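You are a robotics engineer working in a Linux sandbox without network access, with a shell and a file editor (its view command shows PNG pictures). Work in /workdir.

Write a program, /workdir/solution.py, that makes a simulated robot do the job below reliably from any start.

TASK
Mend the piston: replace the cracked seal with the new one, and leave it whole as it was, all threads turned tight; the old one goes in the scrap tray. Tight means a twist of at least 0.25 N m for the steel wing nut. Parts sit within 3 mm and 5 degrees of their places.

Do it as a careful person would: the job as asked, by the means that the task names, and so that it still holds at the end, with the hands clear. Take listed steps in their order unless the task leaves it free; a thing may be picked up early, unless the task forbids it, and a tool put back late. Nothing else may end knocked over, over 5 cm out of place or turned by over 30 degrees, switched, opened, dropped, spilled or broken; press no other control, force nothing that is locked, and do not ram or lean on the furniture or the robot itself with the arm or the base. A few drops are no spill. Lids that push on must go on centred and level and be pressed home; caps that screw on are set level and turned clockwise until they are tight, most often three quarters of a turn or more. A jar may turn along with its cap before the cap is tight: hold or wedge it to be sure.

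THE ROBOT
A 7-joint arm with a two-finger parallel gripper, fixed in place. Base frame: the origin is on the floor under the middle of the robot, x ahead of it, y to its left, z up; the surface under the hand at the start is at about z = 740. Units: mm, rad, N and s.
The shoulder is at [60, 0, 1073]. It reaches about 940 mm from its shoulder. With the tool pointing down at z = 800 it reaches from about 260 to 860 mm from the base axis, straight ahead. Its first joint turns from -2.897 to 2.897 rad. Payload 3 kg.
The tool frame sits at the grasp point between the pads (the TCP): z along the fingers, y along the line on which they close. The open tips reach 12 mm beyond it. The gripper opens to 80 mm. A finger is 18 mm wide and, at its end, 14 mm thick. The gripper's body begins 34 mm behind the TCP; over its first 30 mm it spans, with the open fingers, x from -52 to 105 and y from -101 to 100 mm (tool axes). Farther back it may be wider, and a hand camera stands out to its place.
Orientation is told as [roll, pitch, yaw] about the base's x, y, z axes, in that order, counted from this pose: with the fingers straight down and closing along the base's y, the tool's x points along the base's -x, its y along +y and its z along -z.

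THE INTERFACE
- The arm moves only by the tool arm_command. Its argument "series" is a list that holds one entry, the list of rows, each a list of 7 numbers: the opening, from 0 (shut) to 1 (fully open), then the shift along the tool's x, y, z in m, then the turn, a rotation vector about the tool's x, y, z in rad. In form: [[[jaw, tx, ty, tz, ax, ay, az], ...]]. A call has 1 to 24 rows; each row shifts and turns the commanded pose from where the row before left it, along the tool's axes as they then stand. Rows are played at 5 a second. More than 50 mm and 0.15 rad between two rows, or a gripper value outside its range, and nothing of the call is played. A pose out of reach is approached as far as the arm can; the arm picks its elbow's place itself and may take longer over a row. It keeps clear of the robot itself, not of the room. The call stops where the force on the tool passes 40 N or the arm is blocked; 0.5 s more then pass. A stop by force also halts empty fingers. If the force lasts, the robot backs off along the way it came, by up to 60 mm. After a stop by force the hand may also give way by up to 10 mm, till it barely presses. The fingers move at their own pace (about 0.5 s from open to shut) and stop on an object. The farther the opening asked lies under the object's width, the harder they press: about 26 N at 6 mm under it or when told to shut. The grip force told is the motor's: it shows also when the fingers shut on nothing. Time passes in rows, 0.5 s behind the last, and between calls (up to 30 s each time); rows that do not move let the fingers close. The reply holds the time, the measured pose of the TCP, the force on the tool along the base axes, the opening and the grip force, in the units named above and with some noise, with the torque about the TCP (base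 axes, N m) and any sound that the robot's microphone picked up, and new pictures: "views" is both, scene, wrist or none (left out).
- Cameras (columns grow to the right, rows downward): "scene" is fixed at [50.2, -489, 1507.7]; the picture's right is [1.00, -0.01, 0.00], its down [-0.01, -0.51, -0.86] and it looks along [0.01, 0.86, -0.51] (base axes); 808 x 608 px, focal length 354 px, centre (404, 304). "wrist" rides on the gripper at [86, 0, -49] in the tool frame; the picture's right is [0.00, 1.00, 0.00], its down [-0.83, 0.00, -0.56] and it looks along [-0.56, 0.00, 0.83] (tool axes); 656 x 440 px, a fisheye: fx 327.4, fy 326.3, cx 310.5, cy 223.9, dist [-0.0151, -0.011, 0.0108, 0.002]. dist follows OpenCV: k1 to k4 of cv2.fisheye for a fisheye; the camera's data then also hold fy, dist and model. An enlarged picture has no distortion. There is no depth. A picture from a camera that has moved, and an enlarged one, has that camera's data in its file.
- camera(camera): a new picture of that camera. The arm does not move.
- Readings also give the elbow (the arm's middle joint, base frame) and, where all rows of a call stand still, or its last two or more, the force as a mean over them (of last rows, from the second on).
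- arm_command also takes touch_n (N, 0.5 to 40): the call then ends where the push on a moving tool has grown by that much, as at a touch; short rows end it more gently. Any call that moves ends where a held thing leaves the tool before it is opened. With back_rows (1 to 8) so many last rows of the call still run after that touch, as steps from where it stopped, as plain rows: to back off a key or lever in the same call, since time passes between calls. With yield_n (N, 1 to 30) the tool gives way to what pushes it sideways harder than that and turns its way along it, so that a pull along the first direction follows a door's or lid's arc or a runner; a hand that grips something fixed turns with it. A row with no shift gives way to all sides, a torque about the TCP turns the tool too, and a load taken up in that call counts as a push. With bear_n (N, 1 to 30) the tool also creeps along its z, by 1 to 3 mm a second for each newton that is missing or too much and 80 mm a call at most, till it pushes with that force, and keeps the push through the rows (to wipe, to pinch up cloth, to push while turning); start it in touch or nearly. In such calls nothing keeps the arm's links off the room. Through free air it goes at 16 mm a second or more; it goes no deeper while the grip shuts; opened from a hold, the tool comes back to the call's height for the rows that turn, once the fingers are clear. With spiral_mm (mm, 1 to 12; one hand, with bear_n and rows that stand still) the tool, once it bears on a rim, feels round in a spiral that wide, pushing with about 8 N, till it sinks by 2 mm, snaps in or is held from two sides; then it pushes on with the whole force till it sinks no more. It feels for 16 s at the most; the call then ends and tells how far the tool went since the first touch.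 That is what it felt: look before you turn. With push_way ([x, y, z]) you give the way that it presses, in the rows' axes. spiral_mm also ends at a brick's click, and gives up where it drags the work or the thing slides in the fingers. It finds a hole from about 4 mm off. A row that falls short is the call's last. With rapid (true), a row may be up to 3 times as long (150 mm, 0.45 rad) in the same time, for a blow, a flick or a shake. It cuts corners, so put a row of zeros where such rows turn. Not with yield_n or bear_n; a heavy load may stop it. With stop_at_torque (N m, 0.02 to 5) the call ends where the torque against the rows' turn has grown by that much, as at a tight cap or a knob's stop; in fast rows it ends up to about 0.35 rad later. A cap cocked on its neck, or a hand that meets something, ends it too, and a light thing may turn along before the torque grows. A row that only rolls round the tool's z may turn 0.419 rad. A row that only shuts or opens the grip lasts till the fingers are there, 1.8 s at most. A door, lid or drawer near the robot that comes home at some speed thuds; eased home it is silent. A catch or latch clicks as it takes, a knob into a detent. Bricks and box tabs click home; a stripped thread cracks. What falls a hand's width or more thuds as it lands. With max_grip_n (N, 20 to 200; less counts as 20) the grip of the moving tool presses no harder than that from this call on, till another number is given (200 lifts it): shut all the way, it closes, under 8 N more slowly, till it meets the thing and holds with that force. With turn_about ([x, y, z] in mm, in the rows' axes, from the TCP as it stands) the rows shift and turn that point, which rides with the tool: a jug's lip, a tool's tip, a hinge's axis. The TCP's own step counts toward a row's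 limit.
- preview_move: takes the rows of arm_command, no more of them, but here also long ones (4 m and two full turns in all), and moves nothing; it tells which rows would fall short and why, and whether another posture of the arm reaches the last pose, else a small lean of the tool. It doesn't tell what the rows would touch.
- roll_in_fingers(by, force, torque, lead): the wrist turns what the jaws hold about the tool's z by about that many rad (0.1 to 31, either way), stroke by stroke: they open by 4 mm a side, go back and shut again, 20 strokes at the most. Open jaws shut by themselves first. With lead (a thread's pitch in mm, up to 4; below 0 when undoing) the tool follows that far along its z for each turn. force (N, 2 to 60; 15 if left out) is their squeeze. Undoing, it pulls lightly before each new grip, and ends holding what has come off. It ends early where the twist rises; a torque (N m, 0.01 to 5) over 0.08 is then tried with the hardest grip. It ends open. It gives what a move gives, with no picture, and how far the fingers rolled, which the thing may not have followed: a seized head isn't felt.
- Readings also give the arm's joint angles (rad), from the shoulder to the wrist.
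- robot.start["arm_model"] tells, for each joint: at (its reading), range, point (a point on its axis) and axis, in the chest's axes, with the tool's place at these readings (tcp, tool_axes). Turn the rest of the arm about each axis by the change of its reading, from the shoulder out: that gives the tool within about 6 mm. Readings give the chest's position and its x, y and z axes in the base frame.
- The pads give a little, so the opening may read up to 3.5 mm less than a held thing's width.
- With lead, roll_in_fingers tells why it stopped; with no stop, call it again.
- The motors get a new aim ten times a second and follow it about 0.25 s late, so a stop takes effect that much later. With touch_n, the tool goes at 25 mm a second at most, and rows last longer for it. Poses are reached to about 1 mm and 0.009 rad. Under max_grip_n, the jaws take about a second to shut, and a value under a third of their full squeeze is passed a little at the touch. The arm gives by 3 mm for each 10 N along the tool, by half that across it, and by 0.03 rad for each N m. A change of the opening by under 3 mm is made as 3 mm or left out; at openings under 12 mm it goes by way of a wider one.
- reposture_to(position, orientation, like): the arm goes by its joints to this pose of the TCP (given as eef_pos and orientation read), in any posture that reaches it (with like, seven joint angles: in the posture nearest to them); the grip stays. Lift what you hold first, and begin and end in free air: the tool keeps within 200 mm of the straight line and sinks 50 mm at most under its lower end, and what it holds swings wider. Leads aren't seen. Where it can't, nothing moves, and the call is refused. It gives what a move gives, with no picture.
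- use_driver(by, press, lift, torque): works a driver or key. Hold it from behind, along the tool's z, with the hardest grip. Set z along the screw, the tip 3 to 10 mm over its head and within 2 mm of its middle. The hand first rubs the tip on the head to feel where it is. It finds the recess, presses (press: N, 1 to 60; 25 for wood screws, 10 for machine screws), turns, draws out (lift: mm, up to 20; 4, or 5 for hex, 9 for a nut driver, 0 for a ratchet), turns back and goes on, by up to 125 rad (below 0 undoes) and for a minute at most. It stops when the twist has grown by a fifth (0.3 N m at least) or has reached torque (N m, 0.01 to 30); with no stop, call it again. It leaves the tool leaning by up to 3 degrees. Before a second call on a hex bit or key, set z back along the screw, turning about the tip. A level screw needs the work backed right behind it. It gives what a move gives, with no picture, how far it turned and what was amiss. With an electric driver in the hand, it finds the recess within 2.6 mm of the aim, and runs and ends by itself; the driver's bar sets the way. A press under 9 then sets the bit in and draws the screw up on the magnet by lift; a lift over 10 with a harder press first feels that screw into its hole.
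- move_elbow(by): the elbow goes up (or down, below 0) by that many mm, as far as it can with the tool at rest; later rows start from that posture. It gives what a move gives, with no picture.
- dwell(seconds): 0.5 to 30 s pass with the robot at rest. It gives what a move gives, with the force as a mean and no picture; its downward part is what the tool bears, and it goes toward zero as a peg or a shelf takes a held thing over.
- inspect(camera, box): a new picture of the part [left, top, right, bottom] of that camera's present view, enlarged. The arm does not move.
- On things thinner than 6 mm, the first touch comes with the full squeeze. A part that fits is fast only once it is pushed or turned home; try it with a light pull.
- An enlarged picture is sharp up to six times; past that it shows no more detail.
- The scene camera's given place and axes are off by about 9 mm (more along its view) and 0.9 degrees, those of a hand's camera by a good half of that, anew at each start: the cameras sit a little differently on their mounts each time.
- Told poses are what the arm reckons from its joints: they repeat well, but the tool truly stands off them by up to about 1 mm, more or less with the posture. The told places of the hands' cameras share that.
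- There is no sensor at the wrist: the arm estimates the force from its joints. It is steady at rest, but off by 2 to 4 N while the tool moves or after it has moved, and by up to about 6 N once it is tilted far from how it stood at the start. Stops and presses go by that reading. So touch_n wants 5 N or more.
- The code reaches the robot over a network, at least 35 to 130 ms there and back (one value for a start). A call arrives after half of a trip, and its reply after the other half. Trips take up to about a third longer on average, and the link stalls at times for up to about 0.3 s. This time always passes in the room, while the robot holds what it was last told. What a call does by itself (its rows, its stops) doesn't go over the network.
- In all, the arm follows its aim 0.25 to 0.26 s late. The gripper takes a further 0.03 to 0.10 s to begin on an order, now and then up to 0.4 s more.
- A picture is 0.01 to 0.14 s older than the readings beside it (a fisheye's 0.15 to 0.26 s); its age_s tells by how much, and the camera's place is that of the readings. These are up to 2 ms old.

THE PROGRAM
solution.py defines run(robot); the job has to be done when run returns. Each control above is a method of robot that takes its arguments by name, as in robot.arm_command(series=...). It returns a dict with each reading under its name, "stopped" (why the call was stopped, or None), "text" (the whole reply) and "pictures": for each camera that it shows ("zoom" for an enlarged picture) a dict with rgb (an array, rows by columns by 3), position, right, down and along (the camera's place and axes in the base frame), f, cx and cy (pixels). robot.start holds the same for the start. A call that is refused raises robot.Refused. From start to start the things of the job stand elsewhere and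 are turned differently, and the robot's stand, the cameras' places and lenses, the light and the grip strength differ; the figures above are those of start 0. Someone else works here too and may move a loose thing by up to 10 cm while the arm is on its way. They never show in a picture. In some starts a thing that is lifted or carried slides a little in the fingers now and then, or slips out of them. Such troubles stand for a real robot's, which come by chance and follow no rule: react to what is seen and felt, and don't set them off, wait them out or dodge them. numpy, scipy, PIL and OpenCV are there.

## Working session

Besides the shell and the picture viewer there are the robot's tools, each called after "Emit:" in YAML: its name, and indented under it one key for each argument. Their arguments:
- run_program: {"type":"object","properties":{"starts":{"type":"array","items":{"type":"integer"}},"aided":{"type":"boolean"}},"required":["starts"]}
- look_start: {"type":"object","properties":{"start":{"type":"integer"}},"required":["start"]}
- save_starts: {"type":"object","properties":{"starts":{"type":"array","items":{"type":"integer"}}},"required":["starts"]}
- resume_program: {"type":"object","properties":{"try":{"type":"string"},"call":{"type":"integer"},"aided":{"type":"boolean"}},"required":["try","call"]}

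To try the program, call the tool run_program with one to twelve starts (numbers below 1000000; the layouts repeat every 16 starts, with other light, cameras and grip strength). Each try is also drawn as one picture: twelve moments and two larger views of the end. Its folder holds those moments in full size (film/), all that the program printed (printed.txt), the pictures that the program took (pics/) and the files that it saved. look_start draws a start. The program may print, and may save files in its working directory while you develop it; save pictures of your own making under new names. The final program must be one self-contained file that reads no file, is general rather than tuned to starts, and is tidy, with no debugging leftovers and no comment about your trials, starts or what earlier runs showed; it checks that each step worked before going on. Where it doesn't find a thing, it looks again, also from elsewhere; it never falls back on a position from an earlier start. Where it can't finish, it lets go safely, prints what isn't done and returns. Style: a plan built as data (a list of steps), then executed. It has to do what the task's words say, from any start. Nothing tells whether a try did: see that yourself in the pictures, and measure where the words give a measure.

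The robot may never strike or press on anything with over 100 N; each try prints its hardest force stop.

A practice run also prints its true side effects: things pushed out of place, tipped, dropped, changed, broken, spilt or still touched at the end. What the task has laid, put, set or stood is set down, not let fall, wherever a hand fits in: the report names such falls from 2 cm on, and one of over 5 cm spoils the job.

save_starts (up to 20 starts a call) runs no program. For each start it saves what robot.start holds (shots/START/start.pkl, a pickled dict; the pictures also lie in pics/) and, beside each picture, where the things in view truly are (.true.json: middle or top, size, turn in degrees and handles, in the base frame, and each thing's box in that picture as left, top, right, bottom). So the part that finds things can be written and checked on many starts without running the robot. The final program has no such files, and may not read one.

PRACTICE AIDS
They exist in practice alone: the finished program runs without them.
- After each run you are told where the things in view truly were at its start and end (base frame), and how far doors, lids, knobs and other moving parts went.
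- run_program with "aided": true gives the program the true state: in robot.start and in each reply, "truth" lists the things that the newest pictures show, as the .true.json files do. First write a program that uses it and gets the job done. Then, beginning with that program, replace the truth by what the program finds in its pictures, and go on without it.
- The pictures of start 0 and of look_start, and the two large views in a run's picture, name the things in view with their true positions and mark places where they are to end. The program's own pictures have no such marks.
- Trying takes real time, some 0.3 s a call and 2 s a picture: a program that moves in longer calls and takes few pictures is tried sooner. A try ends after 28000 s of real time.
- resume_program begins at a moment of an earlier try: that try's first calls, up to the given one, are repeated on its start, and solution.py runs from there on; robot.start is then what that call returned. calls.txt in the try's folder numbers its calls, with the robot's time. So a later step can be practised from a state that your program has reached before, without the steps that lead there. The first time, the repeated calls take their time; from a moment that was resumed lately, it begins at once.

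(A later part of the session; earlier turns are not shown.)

View /tmp/v.png

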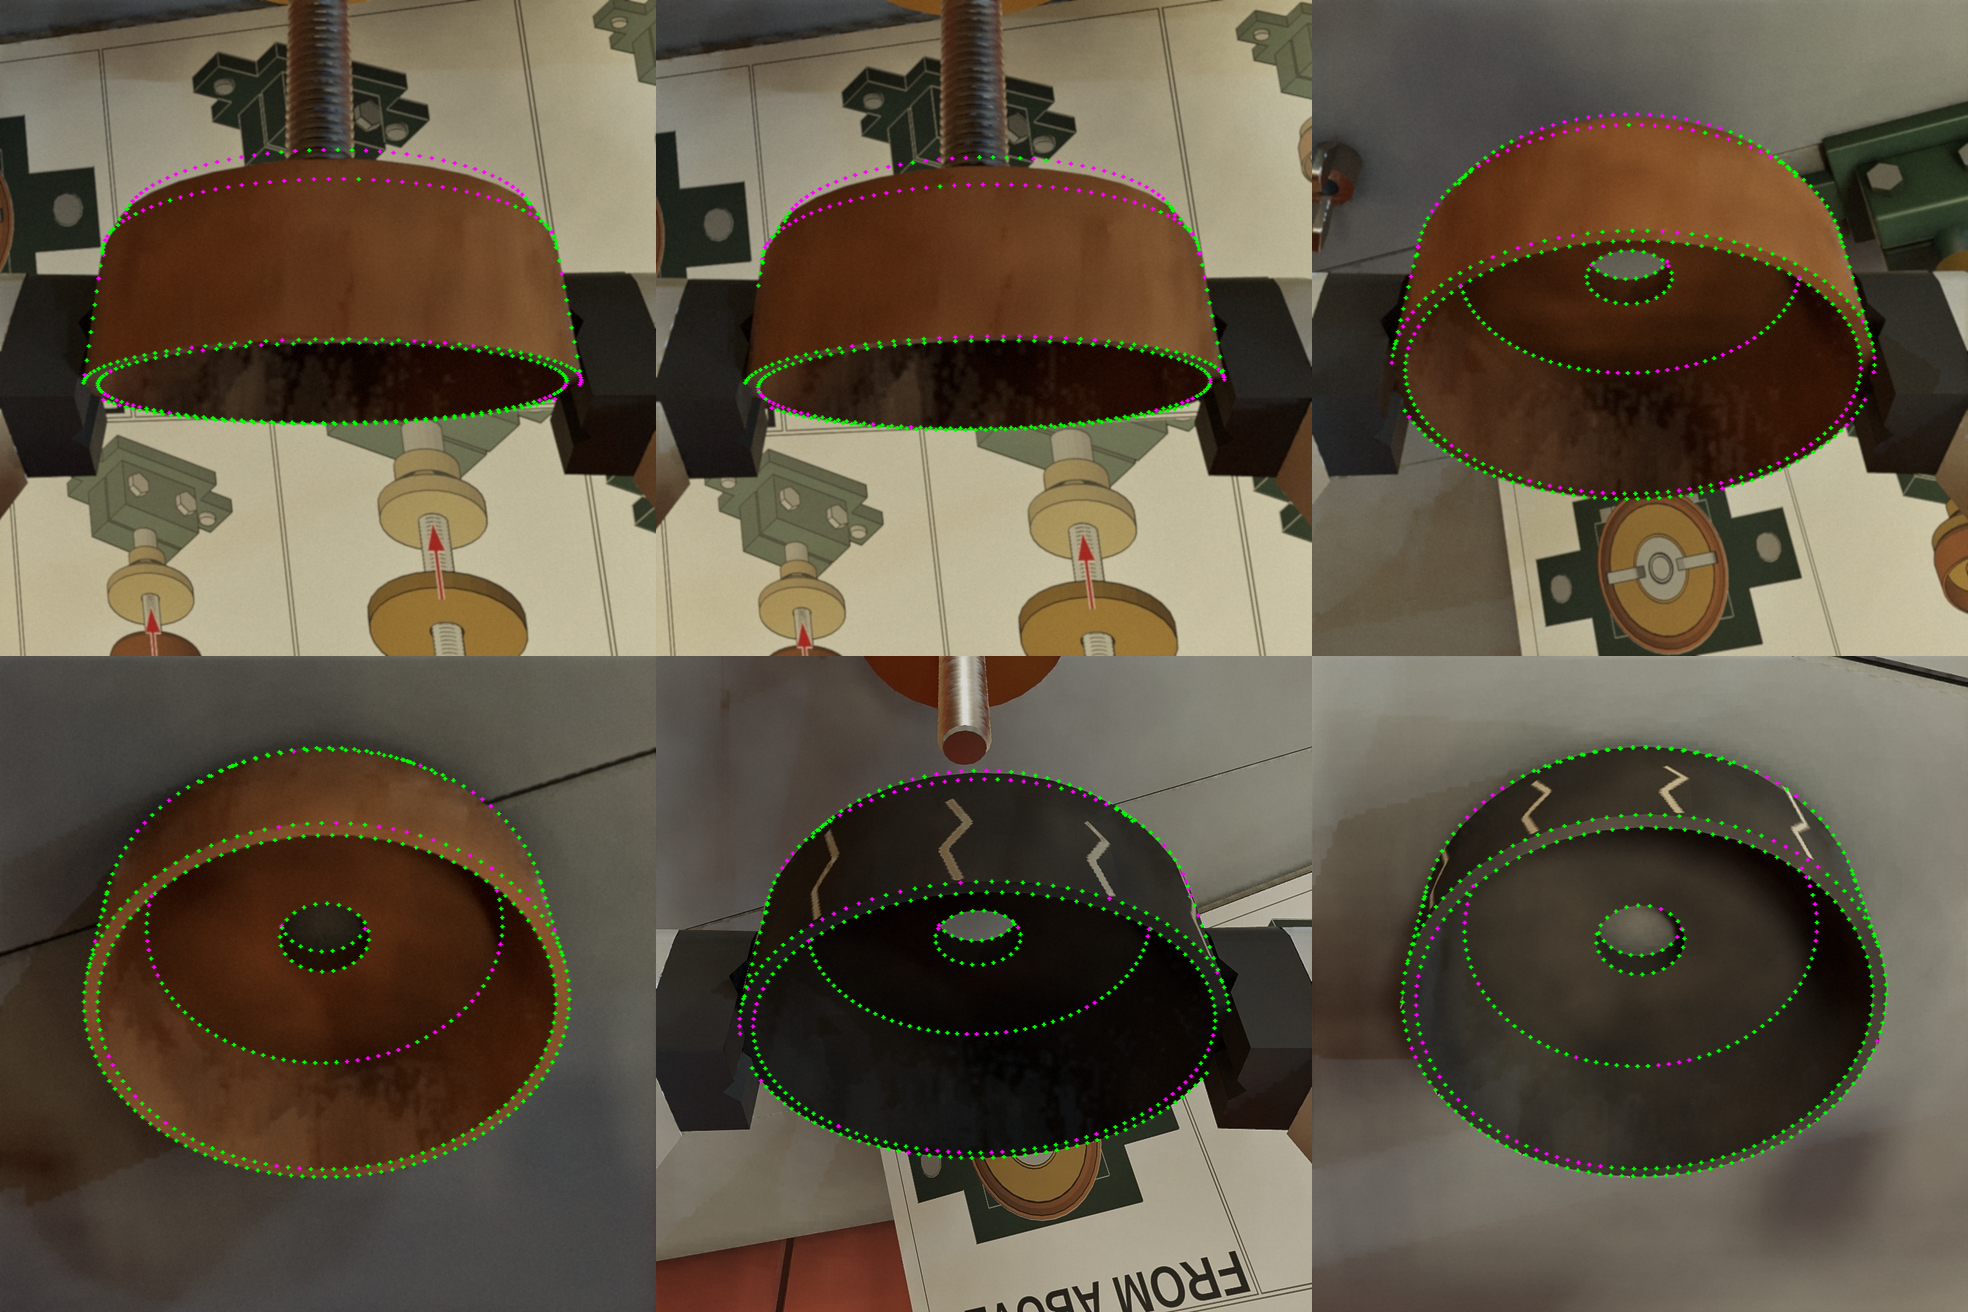

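```bash
cd /workdir && wc -l src/*.py && cat src/a_head.py src/b_shapes.py src/c_vision.py
```

```text
  143 src/a_head.py
  196 src/b_shapes.py
  149 src/c_vision.py
  151 src/d_arm.py
   89 src/e_bench.py
  206 src/f_scene.py
  267 src/g_job.py
   49 src/h_plan.py
 1250 total
"""Replace the cracked seal of a pump piston that stands in a bench clamp.

The wing nut and the follower are set aside, the cracked seal goes in the scrap
tray, and the new seal, the follower and the nut go back on the rod.  Things are
found by colour in a plan view of the bench and then measured by fitting their
outlines to enlarged pictures of the wrist camera.  Units: mm, rad, N.
"""
from dataclasses import dataclass
from functools import cached_property, lru_cache
from itertools import product

import cv2
import numpy as np
from numpy.linalg import inv, norm
from scipy.spatial.transform import Rotation


class Trouble(Exception):
    """A step did not go as meant; it can be tried again."""


class Slip(Trouble):
    def __init__(self, part):
        super().__init__(f"the {part.name} slipped out of the fingers")
        self.part = part


# ---------------------------------------------------------------- geometry

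UP = np.array([0.0, 0.0, 1.0])
FINGERS_DOWN = np.diag([-1.0, 1.0, -1.0])
SHOULDER = np.array([60.0, 0.0, 1073.0])
MID_YAW = np.pi / 4         # hand's yaw, from the arm's bearing, with the last joint in mid range
YAW_SWING = 2.6             # usable turn to either side of that


def frame(place=(0, 0, 0), axes=None):
    pose = np.eye(4)
    pose[:3, 3] = place
    if axes is not None:
        pose[:3, :3] = axes
    return pose


def turn(vector):
    return Rotation.from_rotvec(vector).as_matrix()


def turn_of(pose):
    return Rotation.from_matrix(pose[:3, :3]).as_rotvec()


def carry(pose, points):
    return points @ pose[:3, :3].T + pose[:3, 3]


def shifted(pose, by):
    return frame(pose[:3, 3] + by, pose[:3, :3])


def raised(pose, by):
    return shifted(pose, by * UP)


def spun(pose, about, angle):
    """The pose turned about the plumb line through a place."""
    return frame(about + turn(angle * UP) @ (pose[:3, 3] - about), turn(angle * UP) @ pose[:3, :3])


def nudged(pose, change):
    """The pose shifted by change[:3] and turned about its own origin by change[3:]."""
    return frame(pose[:3, 3] + change[:3], turn(change[3:6]) @ pose[:3, :3])


def unit(vectors):
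    return vectors / np.maximum(norm(vectors, axis=-1, keepdims=True), 1e-9)


def heading(angle):
    return np.array([np.cos(angle), np.sin(angle), 0.0])


def wrap(angle, period=2 * np.pi):
    return (angle + period / 2) % period - period / 2


def apart(a, b):
    """Distance in plan."""
    return norm(np.asarray(a)[..., :2] - np.asarray(b)[..., :2], axis=-1)


def bearing(place):
    return np.arctan2(place[1] - SHOULDER[1], place[0] - SHOULDER[0])


def swing(a, b):
    """The shortest rotation vector that takes direction a to direction b."""
    across = np.cross(a, b)
    return unit(across) * np.arctan2(norm(across), a @ b)


def yaw_of(pose):
    return np.arctan2(pose[1, 0], pose[0, 0])


def tilt_of(pose):
    return norm(swing(pose[:3, 2], UP))


def tool_pose(place, yaw, lean=(0, 0, 0)):
    return frame(place, turn(lean) @ turn(yaw * UP) @ FINGERS_DOWN)


def yaw_and_lean(tool):
    """The inverse of tool_pose, with the yaw counted as the last joint reaches it."""
    lean = swing(-UP, tool[:3, 2])
    middle = bearing(tool[:3, 3]) + MID_YAW
    return middle + wrap(yaw_of(turn(-lean) @ tool[:3, :3] @ FINGERS_DOWN) - middle), lean


def in_reach(tool):
    flange = tool[:3, 3] - 207 * tool[:3, 2] - SHOULDER
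    wrist = flange - 88 * unit(flange - (flange @ tool[:3, 2]) * tool[:3, 2])
    twist = yaw_and_lean(tool)[0] - bearing(tool[:3, 3]) - MID_YAW
    return norm(wrist) < 708 and apart(tool[:3, 3], SHOULDER) > 270 and abs(twist) < YAW_SWING


def way(start, goal, pace, twist):
    """Tool poses from start to goal in even steps, round the robot and within the last joint's range."""
    a, b = (np.r_[bearing(pose[:3, 3]), apart(pose[:3, 3], SHOULDER), pose[2, 3], np.hstack(yaw_and_lean(pose))]
            for pose in (start, goal))
    length = norm((b - a)[:3] * [max(a[1], b[1]), 1, 1])
    count = int(np.ceil(max(length / pace, (abs(b[3] - a[3]) + norm(b[4:] - a[4:])) / twist, 1) - 1e-6))
    return [tool_pose([*(SHOULDER + radius * heading(angle))[:2], z], yaw, lean)
            for angle, radius, z, yaw, *lean in np.linspace(a, b, count + 1)[1:]]


def grid(*spans):
    """All combinations of values from -span to span, for each (span, step)."""
    axes = [np.arange(-np.floor(span / step), np.floor(span / step) + 1) * step for span, step in spans]
    return np.stack(np.meshgrid(*axes, indexing="ij"), -1).reshape(-1, len(spans))


# ------------------------------------------------------------------ shapes

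class Shape:
    """A rigid thing: outlines (r, z) turned about z, straight edges, solid blocks and a pair of wings."""

    CELL, FLOOR = 0.1, -60.0    # of the (r, z) sections

    def __init__(self, outlines=(), wires=(), blocks=(), wing=None, spacing=1.5):
        self.outlines = [np.array(outline, float) for outline in outlines]
        self.blocks = np.array(blocks, float).reshape(-1, 2, 3)
        self.wing = None if wing is None else np.array(wing, float)
        self.wires = list(wires)
        self.spacing = spacing
        if wing is not None:
            for side, face in product((-1, 1), (-WING_HALF, WING_HALF)):
                corners = [(side * x, face, z) for x, z in wing]
                self.wires += zip(corners, corners[1:])

    def _section(self, outlines):
        mask = np.zeros((1400, 320), np.uint8)
        for outline in outlines:
            cv2.fillPoly(mask, [np.round((outline - [0, self.FLOOR]) / self.CELL).astype(np.int32)], 1)
        return cv2.erode(mask, np.ones((7, 7), np.uint8)) > 0

    @cached_property
    def _sections(self):
        return self._section(self.outlines), self._section([] if self.wing is None else [self.wing])

    def solid(self, points):
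        """Whether each point lies within the thing."""
        x, y, z = np.moveaxis(points, -1, 0)
        inside = np.zeros(x.shape, bool)
        if self.outlines:
            body, wing = self._sections
            row = np.clip((z - self.FLOOR) / self.CELL + 0.5, 0, body.shape[0] - 1).astype(int)
            radius, span = (np.minimum(r / self.CELL + 0.5, body.shape[1] - 1).astype(int)
                            for r in (np.hypot(x, y), abs(x)))
            inside = body[row, radius] | wing[row, span] & (abs(y) < WING_HALF)
        for low, high in self.blocks:
            inside |= ((points > low) & (points < high)).all(-1)
        return inside

    def distance(self, points):
        """From each point to the nearest block."""
        points = points[..., None, :]
        beyond = np.maximum(np.maximum(self.blocks[:, 0] - points, points - self.blocks[:, 1]), 0)
        return norm(beyond, axis=-1).min(-1)

    def hides(self, eye, points, margin):
        """Whether a block, grown by the margin, lies between the eye and each point."""
        rate = 1 / (points - eye + 1e-9)
        hidden = np.zeros(len(points), bool)
        for low, high in self.blocks:
            a, b = (low - margin - eye) * rate, (high + margin - eye) * rate
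            hidden |= np.maximum(np.minimum(a, b).max(1), 0) < np.minimum(np.maximum(a, b).min(1), 1)
        return hidden

    def _along(self, a, b):
        a, b = np.array(a, float), np.array(b, float)
        count = max(1, round(norm(b - a) / self.spacing))
        return a + np.outer((np.arange(count) + 0.5) / count, b - a), np.tile(unit(b - a), (count, 1))

    @cached_property
    def creases(self):
        """Points on the sharp edges, and the edges' directions there."""
        pieces = [self._along(a, b) for a, b in self.wires]
        for radius, z in (corner for outline in self.outlines for corner in outline if corner[0] > 0):
            angle = np.linspace(0, 2 * np.pi, round(2 * np.pi * radius / self.spacing), endpoint=False)
            ring = np.column_stack([np.cos(angle), np.sin(angle), 0 * angle])
            pieces.append((radius * ring + z * UP, np.cross(UP, ring)))
        return [np.vstack(column) for column in zip(*pieces)]

    @cached_property
    def ball(self):
        """The middle and the radius of a ball that holds the thing."""
        points = self.creases[0]
        middle = (points.min(0) + points.max(0)) / 2
        return middle, norm(points - middle, axis=1).max()

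    def edges(self, eye):
        """The sharp edges and the contours of the round walls, as seen from this place."""
        pieces = [self.creases]
        for outline in self.outlines:
            for (r0, z0), (r1, z1) in zip(outline, outline[1:]):
                if z1 - z0 < 3:
                    continue
                cosine = (r0 + (r1 - r0) * (eye[2] - z0) / (z1 - z0)) / max(np.hypot(*eye[:2]), 1e-6)
                for side in (-1, 1) if abs(cosine) < 1 else ():
                    way = heading(np.arctan2(eye[1], eye[0]) + side * np.arccos(cosine))
                    pieces.append(self._along(r0 * way + z0 * UP, r1 * way + z1 * UP))
        return [np.vstack(column) for column in zip(*pieces)]


def lifted(outline, by):
    return [(r, z + by) for r, z in outline]


def rectangle(half_x, half_y, z, corner=0.0):
    """The four sides as wires, without the rounded corners."""
    x, y = half_x - corner, half_y - corner
    return ([((-x, s * half_y, z), (x, s * half_y, z)) for s in (-1, 1)]
            + [((s * half_x, -y, z), (s * half_x, y, z)) for s in (-1, 1)])


def mirrored(blocks):
    """The blocks and their mirror images across y = 0."""
    return list(blocks) + [((x0, -y1, z0), (x1, -y0, z1)) for (x0, y0, z0), (x1, y1, z1) in blocks]


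def hand(opening, extra=()):
    """The gripper in the tool frame: fingers, body, the box on its flank and the wrist."""
    y = opening / 2
    fingers = [((-9, y, -6), (9, y + 14.5, 12)), ((-9, y + 8, -16), (9, y + 27, -6)),
               ((-9, y + 16, -34), (9, y + 40, -16))]
    return Shape(blocks=mirrored(fingers) + [
        ((-24, -101, -55), (24, 101, -34)), ((-33, -104, -105), (33, 104, -55)),
        ((-52, -20, -95), (-20, 20, -38)), ((-80, -80, -220), (80, 80, -105)), *extra])


def pads(opening):
    """The edges of the two finger pads that face the wrist camera."""
    wires = []
    for side in (-1, 1):
        edges = [((8.7, 9.36, -4.9), (8.7, 9.36, 7)), ((8.7, 14.24, -4.9), (8.7, 14.24, 7)),
                 ((8, 0.7, 10.07), (8, 9.5, 10.07)), ((8.7, 0.7, -5.6), (8.7, 9.5, -5.6)),
                 ((-8.7, 0.7, -5.6), (-8.7, 8, -5.6)), ((-8.2, -0.18, -5.6), (-4.5, -0.18, -5.6)),
                 ((7.7, 8.28, -5.6), (-6.7, 8.28, -5.6))]
        wires += [[(x, side * (opening / 2 + y), z) for x, y, z in edge] for edge in edges]
    return Shape(wires=wires, spacing=0.8)


@dataclass(frozen=True, eq=False)
class Thing:
    """Something that stands on the bench; its frame has the origin in the middle of its foot."""
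    name: str
    shape: Shape
    colour: str
    area: tuple             # least and greatest that it covers in a plan view, mm^2
    yaws: int               # headings to try within half a turn

    def standing(self, place):
        return [frame(place, turn(np.pi * k / self.yaws * UP)) for k in range(self.yaws)]


@dataclass(frozen=True, eq=False)
class Part(Thing):
    """A part of the piston."""
    seat: float             # height of its foot over the backing plate
    grip: float             # height of the TCP over its foot
    width: float            # between the pads


WING_HALF = 2.0
WING = [(11, 2.2), (13, 2.2), (24, 15), (24.8, 17.5), (24, 25), (22.5, 27.4), (20, 28.1),
        (12.5, 26.6), (11, 25.2), (8, 14)]
CUP = Shape([[(5.75, 0), (25.95, 0), (28.4, 19), (26.85, 19), (22.85, 4), (5.75, 4)]])
NUT = Part("wing nut", Shape([[(5.15, 0), (11, 0), (11, 14), (5.15, 14)]], wing=WING),
           "dull", (250, 5000), 12, seat=34, grip=14, width=22)
FOLLOWER = Part("follower", Shape([[(5.5, 0), (22.85, 0), (22.85, 6), (12, 6), (12, 30), (5.5, 30)]]),
                "orange", (400, 5000), 1, seat=4, grip=29, width=24)
OLD_SEAL = Part("cracked seal", CUP, "dull", (600, 7000), 1, seat=0, grip=19, width=56.5)
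NEW_SEAL = Part("new seal", CUP, "orange", (400, 7000), 1, seat=0, grip=19, width=56.5)
TRAY = Thing("scrap tray", Shape(wires=rectangle(65, 55, 26, corner=14) + rectangle(61, 51, 1, corner=14),
                                 blocks=[((-60, -50, 2), (60, 50, 25))], spacing=3.0),
             "red", (5000, 30000), 12)
TRAY_FLOOR = 4.0
WALL_RADIUS, WALL_THICKNESS = 27.2, 2.5     # of a seal, near its lip

# The piston's frame has the origin on top of the backing plate and x along the nut's wings.
ROD = [(0, -6), (25.95, -6), (25.95, 0), (4.8, 0), (4.8, 47.5), (3.9, 48.3), (0, 48.3)]
ROD_TOP = 48.5
PLATE_OVER_BENCH = 76.0
THREAD_PITCH, THREAD_LENGTH = 1.5, 9.0
WING_LEAD = 0.45            # the nut turns this much past whole turns until it is tight
CLAMP = Shape([[(0, -76), (55, -76), (55, -62), (38, -62), (38, -30), (0, -30)]], spacing=4.0)
CLAMP_AREA = (1500, 16000)


@lru_cache(None)
def piston_with(*parts):
    """The rod and the backing plate with these parts on their seats."""
    return Shape([ROD] + [lifted(part.shape.outlines[0], part.seat) for part in parts],
                 wing=lifted(WING, NUT.seat) if NUT in parts else None)


def piston_bounds(*parts):
    """Blocks that hold the clamp and the piston with these parts."""
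    blocks = [((-28, -28, -76), (28, 28, 19 if parts else 0)), ((-5, -5, 0), (5, 5, ROD_TOP))]
    blocks += [((-r, -r, 0), (r, r, top)) for part, r, top in ((FOLLOWER, 12, 34), (NUT, 24, 62)) if part in parts]
    return Shape(blocks=blocks)


CAMERA_BLOCK = (30, -24, -105), (106, 24, -34)
LOAD_BLOCK = (-30, -30, -16), (30, 30, 34)


# ---------------------------------------------------------------- pictures

SHIFT_AND_YAW = (3, 3, 3, 0, 0, 0.2)    # how far a fit may move a thing that stands upright


class View:
    """One picture of the wrist camera, with the pose that the tool had."""

    def __init__(self, picture, tool):
        self.picture, self.tool = picture, tool
        self.centre = np.array([picture["cx"], picture["cy"]])
        self.focal = np.array([picture["f"], picture.get("fy", picture["f"])])
        self.size = np.array(picture["rgb"].shape[1::-1])
        self._responses = {}

    def pixels(self, points):
        """Where points, given in the camera's frame, fall in the picture."""
        flat = points[..., :2] / np.maximum(points[..., 2:], 1e-3)
        if self.picture.get("model") == "fisheye":
            radius = np.maximum(norm(flat, axis=-1, keepdims=True), 1e-9)
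            angle = np.arctan(radius)
            flat = flat / radius * angle * np.polyval([*self.picture["dist"][::-1], 1], angle ** 2)
        return self.centre + self.focal * flat

    def shows(self, pixels, margin=4):
        return ((pixels > margin) & (pixels < self.size - 1 - margin)).all(-1)

    def project(self, points, tangents):
        """The pixels of edge points and the edges' normals in the picture."""
        pixels = self.pixels(points)
        along = unit(self.pixels(points + 0.01 * tangents) - pixels)
        return pixels, along[:, ::-1] * [-1, 1]

    @cached_property
    def slopes(self):
        tone = cv2.GaussianBlur(16 * np.sqrt(self.picture["rgb"].astype(np.float32) + 4), (0, 0), 1.3)
        return cv2.Sobel(tone, -1, 1, 0) / 8, cv2.Sobel(tone, -1, 0, 1) / 8

    @staticmethod
    def _contrast(slope_x, slope_y, nx, ny):
        """The change of colour along a normal, and a rating from 0 to 1 as an edge with that normal."""
        across = np.sqrt(((slope_x * nx + slope_y * ny) ** 2).sum(-1))
        along = np.sqrt(((slope_x * ny - slope_y * nx) ** 2).sum(-1))
        clear = np.maximum(across - 2 * along - 0.4, 0)
        return across, clear / (clear + 2)

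    def response(self, slack):
        """For eight directions, how clear an edge lies within `slack` pixels of each pixel."""
        if slack not in self._responses:
            disc = cv2.getStructuringElement(cv2.MORPH_ELLIPSE, (2 * slack + 1,) * 2)
            angles = np.arange(8, dtype=np.float32) * np.float32(np.pi / 8)
            ratings = [self._contrast(*self.slopes, np.cos(a), np.sin(a))[1] for a in angles]
            self._responses[slack] = np.pad(
                [cv2.GaussianBlur(cv2.dilate(rating, disc), (0, 0), 0.7 * slack) for rating in ratings],
                ((0, 0), (1, 1), (1, 1)))
        return self._responses[slack]

    def nearest_edges(self, pixels, normals, reach):
        """For each point, the offset along its normal to the best edge within reach, and its rating."""
        steps = np.arange(-np.ceil(reach) - 0.5, np.ceil(reach) + 0.6, 0.5)
        probe = (pixels[:, None] + steps[:, None] * normals[:, None]).astype(np.float32)
        slopes = [cv2.remap(slope, probe, None, cv2.INTER_LINEAR) for slope in self.slopes]
        across, rating = self._contrast(*slopes, normals[:, :1, None], normals[:, 1:, None])
        before, here, after = across[:, :-2], across[:, 1:-1], across[:, 2:]
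        rating = rating[:, 1:-1] * ((here > before) & (here >= after))
        best = np.arange(len(pixels)), (rating * np.exp(-(steps[1:-1] / reach) ** 2)).argmax(1)
        bend = np.minimum((before - 2 * here + after)[best], -1e-6)
        return steps[1:-1][best[1]] + np.clip(0.25 * (before - after)[best] / bend, -0.5, 0.5), rating[best]


def visible_edges(shape, pose, view, screens=()):
    """The shape's edges that the view shows; the poses of shape and screens are in the camera's frame."""
    points, tangents = shape.edges(inv(pose)[:3, 3])
    seen = carry(pose, points)
    rays = seen[:, None] - unit(seen)[:, None] * (0.6 + np.arange(110)[:, None] ** 1.3 * 0.2)
    keep = view.shows(view.pixels(seen)) & (seen[:, 2] > 20)
    for body, place in [(shape, pose), *screens]:
        keep[keep] = ~body.solid(carry(inv(place), rays[keep])).any(1)
    return points[keep], tangents[keep]


def rate_shifts(shape, pose, view, screens, shifts, step):
    """How well the shape's edges agree with the picture under each shift (all in the camera's frame)."""
    points, tangents = visible_edges(shape, pose, view, screens)
    if len(points) < 20:
        return np.zeros(len(shifts))
    some = np.linspace(0, len(points) - 1, min(len(points), 160)).astype(int)
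    points = carry(pose, points[some])
    normals = view.project(points, tangents[some] @ pose[:3, :3].T)[1]
    direction = np.round(np.arctan2(normals[:, 1], normals[:, 0]) * 8 / np.pi).astype(int) % 8
    response = view.response(max(1, round(0.45 * step * view.focal[0] / pose[2, 3])))
    ratings = []
    for batch in np.array_split(shifts, 1 + len(shifts) // 4000):
        pixels = np.clip(view.pixels(points + batch[:, None]) + 1.5, 0, view.size + 1).astype(int)
        ratings.append(response[direction, pixels[..., 1], pixels[..., 0]].mean(1))
    return np.concatenate(ratings)


def adjust(sightings, poses, spread, reaches):
    """Find the parameters x for which the shapes lie best on the pictures' edges.

    sightings holds (shape, view, screens); poses(x) gives each shape's pose in its camera's frame;
    spread is how far each parameter may be off.  Returns x and, for each sighting, the share of
    the shape's edges that was found.
    """
    spread = np.asarray(spread, float)
    x, free = np.zeros(len(spread)), np.flatnonzero(spread)
    edges = [visible_edges(shape, pose, view, screens)
             for (shape, view, screens), pose in zip(sightings, poses(x))]
    if min(len(points) for points, _ in edges) < 20:
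        return x, np.zeros(len(sightings))
    for reach in np.repeat(reaches, 2):
        normal, pull, found = np.diag(spread[free] ** -2.0), -x[free] / spread[free] ** 2, []
        variants = [poses(x + 1e-4 * np.eye(len(x))[k]) for k in free]
        for i, pose in enumerate(poses(x)):
            view, (points, tangents) = sightings[i][1], edges[i]
            scale = view.focal[0] / pose[2, 3]
            pixels, normals = view.project(carry(pose, points), tangents @ pose[:3, :3].T)
            window = max(reach * scale, 1.5)
            offset, rating = view.nearest_edges(pixels, normals, window)
            slope = np.column_stack([((view.pixels(carry(other[i], points)) - pixels) * normals).sum(1) / 1e-4
                                     for other in variants])
            weight = rating / (1 + (2.5 * offset / window) ** 2) / (0.6 * window) ** 2
            normal += slope.T @ (weight[:, None] * slope)
            pull += slope.T @ (weight * offset)
            found.append(np.mean((rating > 0.2) & (abs(offset) < max(0.3 * scale, 1.0))))
        x[free] += np.linalg.solve(normal, pull)
    return x, np.array(found)


def match(shape, view, camera, guesses, shifts, step, spread, screens=()):
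    """The pose near one of the guesses that explains the view best, and the share of edges found."""
    into_camera = inv(camera)
    screens = [(body, into_camera @ place) for body, place in screens]
    leads = []
    for guess in guesses:
        ratings = rate_shifts(shape, into_camera @ guess, view, screens, shifts @ camera[:3, :3], step)
        for _ in range(3):
            best = ratings.argmax()
            leads.append((ratings[best], shifted(guess, shifts[best])))
            ratings[norm(shifts - shifts[best], axis=1) < 1.9 * step] = -1
    fits = []
    for _, lead in sorted(leads, key=lambda lead: -lead[0])[:max(3, len(guesses) // 4)]:
        x, found = adjust([(shape, view, screens)], lambda x: [into_camera @ nudged(lead, x)], spread,
                          (1.2 * step, 0.7 * step, 0.6, 0.4))
        fits.append((nudged(lead, x), found[0]))
    return max(fits, key=lambda fit: fit[1])
```

```bash
cd /workdir && cat src/d_arm.py src/e_bench.py
```

```text
# ----------------------------------------------------------- arm and camera

class Arm:
    """Moves the tool to poses in the base frame and keeps track of the commanded pose."""

    def __init__(self, robot):
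        self.robot, self.reading = robot, robot.start
        self.aim, self.jaws = self.tool, min(self.opening, 80.0)
        self.load = None        # the part in the fingers
        self.at_rest = True

    @property
    def tool(self):
        axes = Rotation.from_euler("xyz", self.reading["orientation"]).as_matrix()
        return frame(self.reading["eef_pos"], axes @ FINGERS_DOWN)

    @property
    def opening(self):
        return self.reading["opening"]

    def play(self, poses, **guards):
        """Go through the poses, a row each; returns whether a guard ended the move."""
        for first in range(0, len(poses), 24):
            batch = poses[first:first + 24]
            steps = [inv(a) @ b for a, b in zip([self.aim, *batch], batch)]
            rows = [np.r_[self.jaws / 80, step[:3, 3] / 1000, turn_of(step)].round(7).tolist() for step in steps]
            self.reading = self.robot.arm_command(series=[rows], **guards)
            self.aim, self.at_rest = batch[-1], False
            stop = self.reading["stopped"] or ""
            if "row's line" in stop:
                self.aim = raised(self.aim, self.tool[2, 3] - self.aim[2, 3])
            elif stop or "out of reach" in self.reading["text"]:
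                self.aim = self.tool
            self.check_load()
            if "asked" in stop:
                return True
            if stop or norm(self.tool[:3, 3] - batch[-1][:3, 3]) > 12:
                self.aim = self.tool
                raise Trouble(f"the arm fell short of its aim ({stop or 'out of reach'})")
        return False

    def check_load(self):
        if self.load and self.opening < self.held_at - min(6, self.held_at / 2):
            part, self.load = self.load, None
            raise Slip(part)

    def move(self, goal, pace=40.0, twist=0.14, **guards):
        return self.play(way(self.aim, goal, pace, twist), **guards)

    def feel_to(self, goal, pace=4.0, push=6.0):
        """Go straight up or down; returns whether the tool met something."""
        return self.move(goal, pace, touch_n=push)

    def line_up(self, goal, within):
        """Come straight down to the pose, and again until the tool stands true."""
        for _ in range(4):
            self.move(raised(goal, 10), pace=25)
            self.move(goal, pace=4)
            self.aim = self.tool
            if apart(self.aim[:3, 3], goal[:3, 3]) < within:
                return

    def open(self, width):
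        self.jaws, self.load = min(width, 80.0), None
        self.play([self.aim])

    def shut(self):
        self.jaws = 0.0
        self.play([self.aim] * 2)
        self.held_at = self.opening

    def settle(self):
        if not self.at_rest:
            self.reading, self.at_rest = self.robot.dwell(seconds=0.5), True
            self.check_load()

    def twist(self):
        """The mean torque on the tool about the vertical."""
        return np.mean([self.robot.dwell(seconds=0.5)["ft_torque"][2] for _ in range(5)])


class Eye:
    """The wrist camera, and where it truly sits on the tool."""

    def __init__(self, arm):
        self.arm = arm
        picture = arm.reading["pictures"]["wrist"]
        self.lens = View(picture, arm.tool)
        axes = np.column_stack([picture[axis] for axis in ("right", "down", "along")])
        self.mount = inv(arm.tool) @ frame(picture["position"], axes)

    def camera(self, view):
        return view.tool @ self.mount

    def wide(self):
        self.arm.settle()
        return View(self.arm.robot.camera(camera="wrist")["pictures"]["wrist"], self.arm.tool)

    def close_up(self, place, radius):
        self.arm.settle()
        seen = carry(inv(self.arm.tool @ self.mount), place)
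        half = int(np.clip(radius * self.lens.focal[0] / norm(seen), 55, self.lens.size.min() / 2))
        middle = np.clip(self.lens.pixels(seen), half, self.lens.size - half).astype(int)
        reply = self.arm.robot.inspect(camera="wrist", box=np.r_[middle - half, middle + half].tolist())
        return View(reply["pictures"]["zoom"], self.arm.tool)

    def measure(self, shape, guesses, search, spread, screens=()):
        """Take a close-up and fit the shape to it; returns the pose, the share of edges found and the view.

        search is how far to look sideways and in height, and in what steps; spread is how far
        shift and turn may then change.
        """
        sideways, height, step = search
        middle, radius = shape.ball
        view = self.close_up(carry(guesses[0], middle), 1.1 * radius + sideways)
        shifts = grid((sideways, step), (sideways, step), (height, step))
        screens = [(hand(self.arm.opening), view.tool), *screens]
        return *match(shape, view, self.camera(view), guesses, shifts, step, spread, screens), view

    def align_on_fingers(self):
        """Find the camera's place roughly, from the open fingers."""
        self.arm.open(80)
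        shape = pads(self.arm.opening)
        views = [self.close_up(carry(self.arm.tool, np.array([0, side * 48, 2])), 30) for side in (-1, 1)]
        shifts = grid((17, 1), (17, 1), (17, 1))
        ratings = sum(rate_shifts(shape, inv(self.mount), view, [], shifts, 1.0) for view in views)
        tool = shifted(inv(self.mount), shifts[ratings.argmax()])
        self.fingers = [(shape, view, []) for view in views]
        x, found = adjust(self.fingers, lambda x: [tool @ nudged(np.eye(4), x)] * 2,
                          (3, 3, 3, 0.015, 0.015, 0.015), (1.5, 1, 0.6, 0.4))
        if found.min() < 0.6:
            raise Trouble("the fingers are not clear in the picture")
        self.mount = inv(tool @ nudged(np.eye(4), x))

    def align_on(self, shape, pose, views):
        """Fit the camera's place and the pose of a shape seen from several sides; returns that pose."""
        tool = inv(self.mount)

        def poses(x):
            moved = tool @ nudged(np.eye(4), x)
            return [moved @ inv(view.tool) @ nudged(pose, x[6:]) for view in views] + [moved] * 2

        sightings = [(shape, view, []) for view in views] + self.fingers
        x, found = adjust(sightings, poses, (2, 2, 2, 0.015, 0.015, 0.015, 3, 3, 3, 0, 0, 0.2),
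                          (2.5, 1.5, 1, 0.6, 0.4))
        if found.min() < 0.5:
            raise Trouble("the pictures of the piston do not agree")
        self.mount = inv(poses(x)[-1])
        return nudged(pose, x[6:])


# -------------------------------------------------------------- the bench

def tone(rgb, size):
    return np.log(cv2.medianBlur(np.ascontiguousarray(rgb), size).astype(np.float32) + 12)


def disc(radius):
    return cv2.getStructuringElement(cv2.MORPH_ELLIPSE, (2 * int(radius) + 1,) * 2)


def largest(mask):
    count, labels, stats, _ = cv2.connectedComponentsWithStats(mask.astype(np.uint8), connectivity=4)
    return labels == (1 + stats[1:, cv2.CC_STAT_AREA].argmax() if count > 1 else -1)


def coloured(tint, colour):
    """Which of these tones, taken against the bench's grey, have the colour."""
    red, yellow = tint[..., 0] - tint[..., 1], tint[..., 1] - tint[..., 2]
    orange = (red > 0.12) & (yellow > 0.22)
    return {"green": red < -0.09, "red": (red > 0.65) & (yellow < 0.25), "orange": orange,
            "dull": ~orange & (red < 0.65)}[colour]


class Bench:
    """The bench top in plan, put together from wide pictures."""

    CELL = 4.0

    def __init__(self):
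        self.height = 740.0
        self.cells = np.stack(np.meshgrid(np.arange(-100, 1200, self.CELL), np.arange(-1000, 1000, self.CELL),
                                          indexing="ij"), -1)
        self.bare = np.zeros(self.cells.shape[:2], bool)    # when last seen
        self.top = self.bare.astype(np.uint8)               # seen bare at any time, with the small things on it

    def places(self, cells):
        return np.concatenate([cells, np.full(cells.shape[:-1] + (1,), self.height)], -1)

    def take_in(self, view, camera, screens):
        """Enter what a wide picture shows, save where a screen (shape, pose) hides the bench."""
        self.eye = camera[:3, 3]
        points = self.places(self.cells)
        rays = carry(inv(camera), points)
        pixels = view.pixels(rays).astype(np.float32)
        self.seen = (view.shows(pixels) & (unit(rays)[..., 2] > 0.55)
                     & (apart(points, self.eye) < 2.0 * (self.eye[2] - self.height)))
        for shape, pose in screens:
            self.seen[self.seen] = ~shape.hides(carry(inv(pose), self.eye), carry(inv(pose), points[self.seen]), 4)
        rgb = view.picture["rgb"]
        without_joints = tone(cv2.morphologyEx(rgb, cv2.MORPH_CLOSE, disc(2)), 5)
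        warmth = cv2.blur(without_joints[..., 0] - without_joints[..., 2], (3, 3))
        smooth = ((cv2.morphologyEx(without_joints, cv2.MORPH_GRADIENT, disc(1)).max(-1) < 0.075)
                  & (cv2.morphologyEx(warmth, cv2.MORPH_GRADIENT, disc(3)) < 0.085))
        plain = largest(cv2.morphologyEx(smooth.astype(np.uint8), cv2.MORPH_OPEN, disc(2)))
        self.grey = np.median(without_joints[plain], 0)
        self.tint = cv2.remap(tone(rgb, 3) - self.grey, pixels, None, cv2.INTER_LINEAR)
        plain = cv2.remap(plain.astype(np.uint8), pixels, None, cv2.INTER_NEAREST)
        specks = cv2.morphologyEx(plain, cv2.MORPH_CLOSE, disc(2)) > 0
        self.bare[self.seen] = (specks & (np.ptp(self.tint, axis=-1) < 0.45))[self.seen]
        self.top = cv2.morphologyEx(self.top | self.bare, cv2.MORPH_CLOSE, disc(90 / self.CELL))

    def spots(self, colour, area):
        """Places where the last picture shows a patch of this colour and area on the bench."""
        mask = coloured(self.tint, colour).astype(np.uint8)
        if colour == "dull":
            mask = cv2.erode(mask, disc(5))
        mask = cv2.morphologyEx(mask & self.seen & ~self.bare, cv2.MORPH_CLOSE, disc(1))
        _, labels, stats, _ = cv2.connectedComponentsWithStats(mask)
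        sizes = stats[:, cv2.CC_STAT_AREA] * self.CELL ** 2
        found = []
        for label in np.flatnonzero((sizes > area[0]) & (sizes < area[1])):
            patch = (labels == label).astype(np.uint8)
            around = (cv2.dilate(patch, disc(7)) > cv2.dilate(patch, disc(3))) & self.seen
            if around.any() and self.bare[around].mean() > 0.3 and self.top[patch > 0].mean() > 0.5:
                place = self.places(self.cells[patch > 0].mean(0))
                found.append(place + (self.eye - place) * [1, 1, 0] * 15 / (self.eye[2] - self.height))
        return found

    def room(self):
        """For each cell, how far the bare bench reaches to all sides."""
        return cv2.distanceTransform(self.bare.astype(np.uint8), cv2.DIST_L2, 5) * self.CELL

    def fence(self):
        """Points on a wall round the open bench top: whatever stands beyond it may be tall."""
        line = np.vstack(cv2.findContours(self.top, cv2.RETR_LIST, cv2.CHAIN_APPROX_NONE)[0])[::3, 0]
        foot = self.places(self.cells[line[:, 1], line[:, 0]])
        return np.vstack([foot + height * UP for height in range(10, 300, 40)])
```

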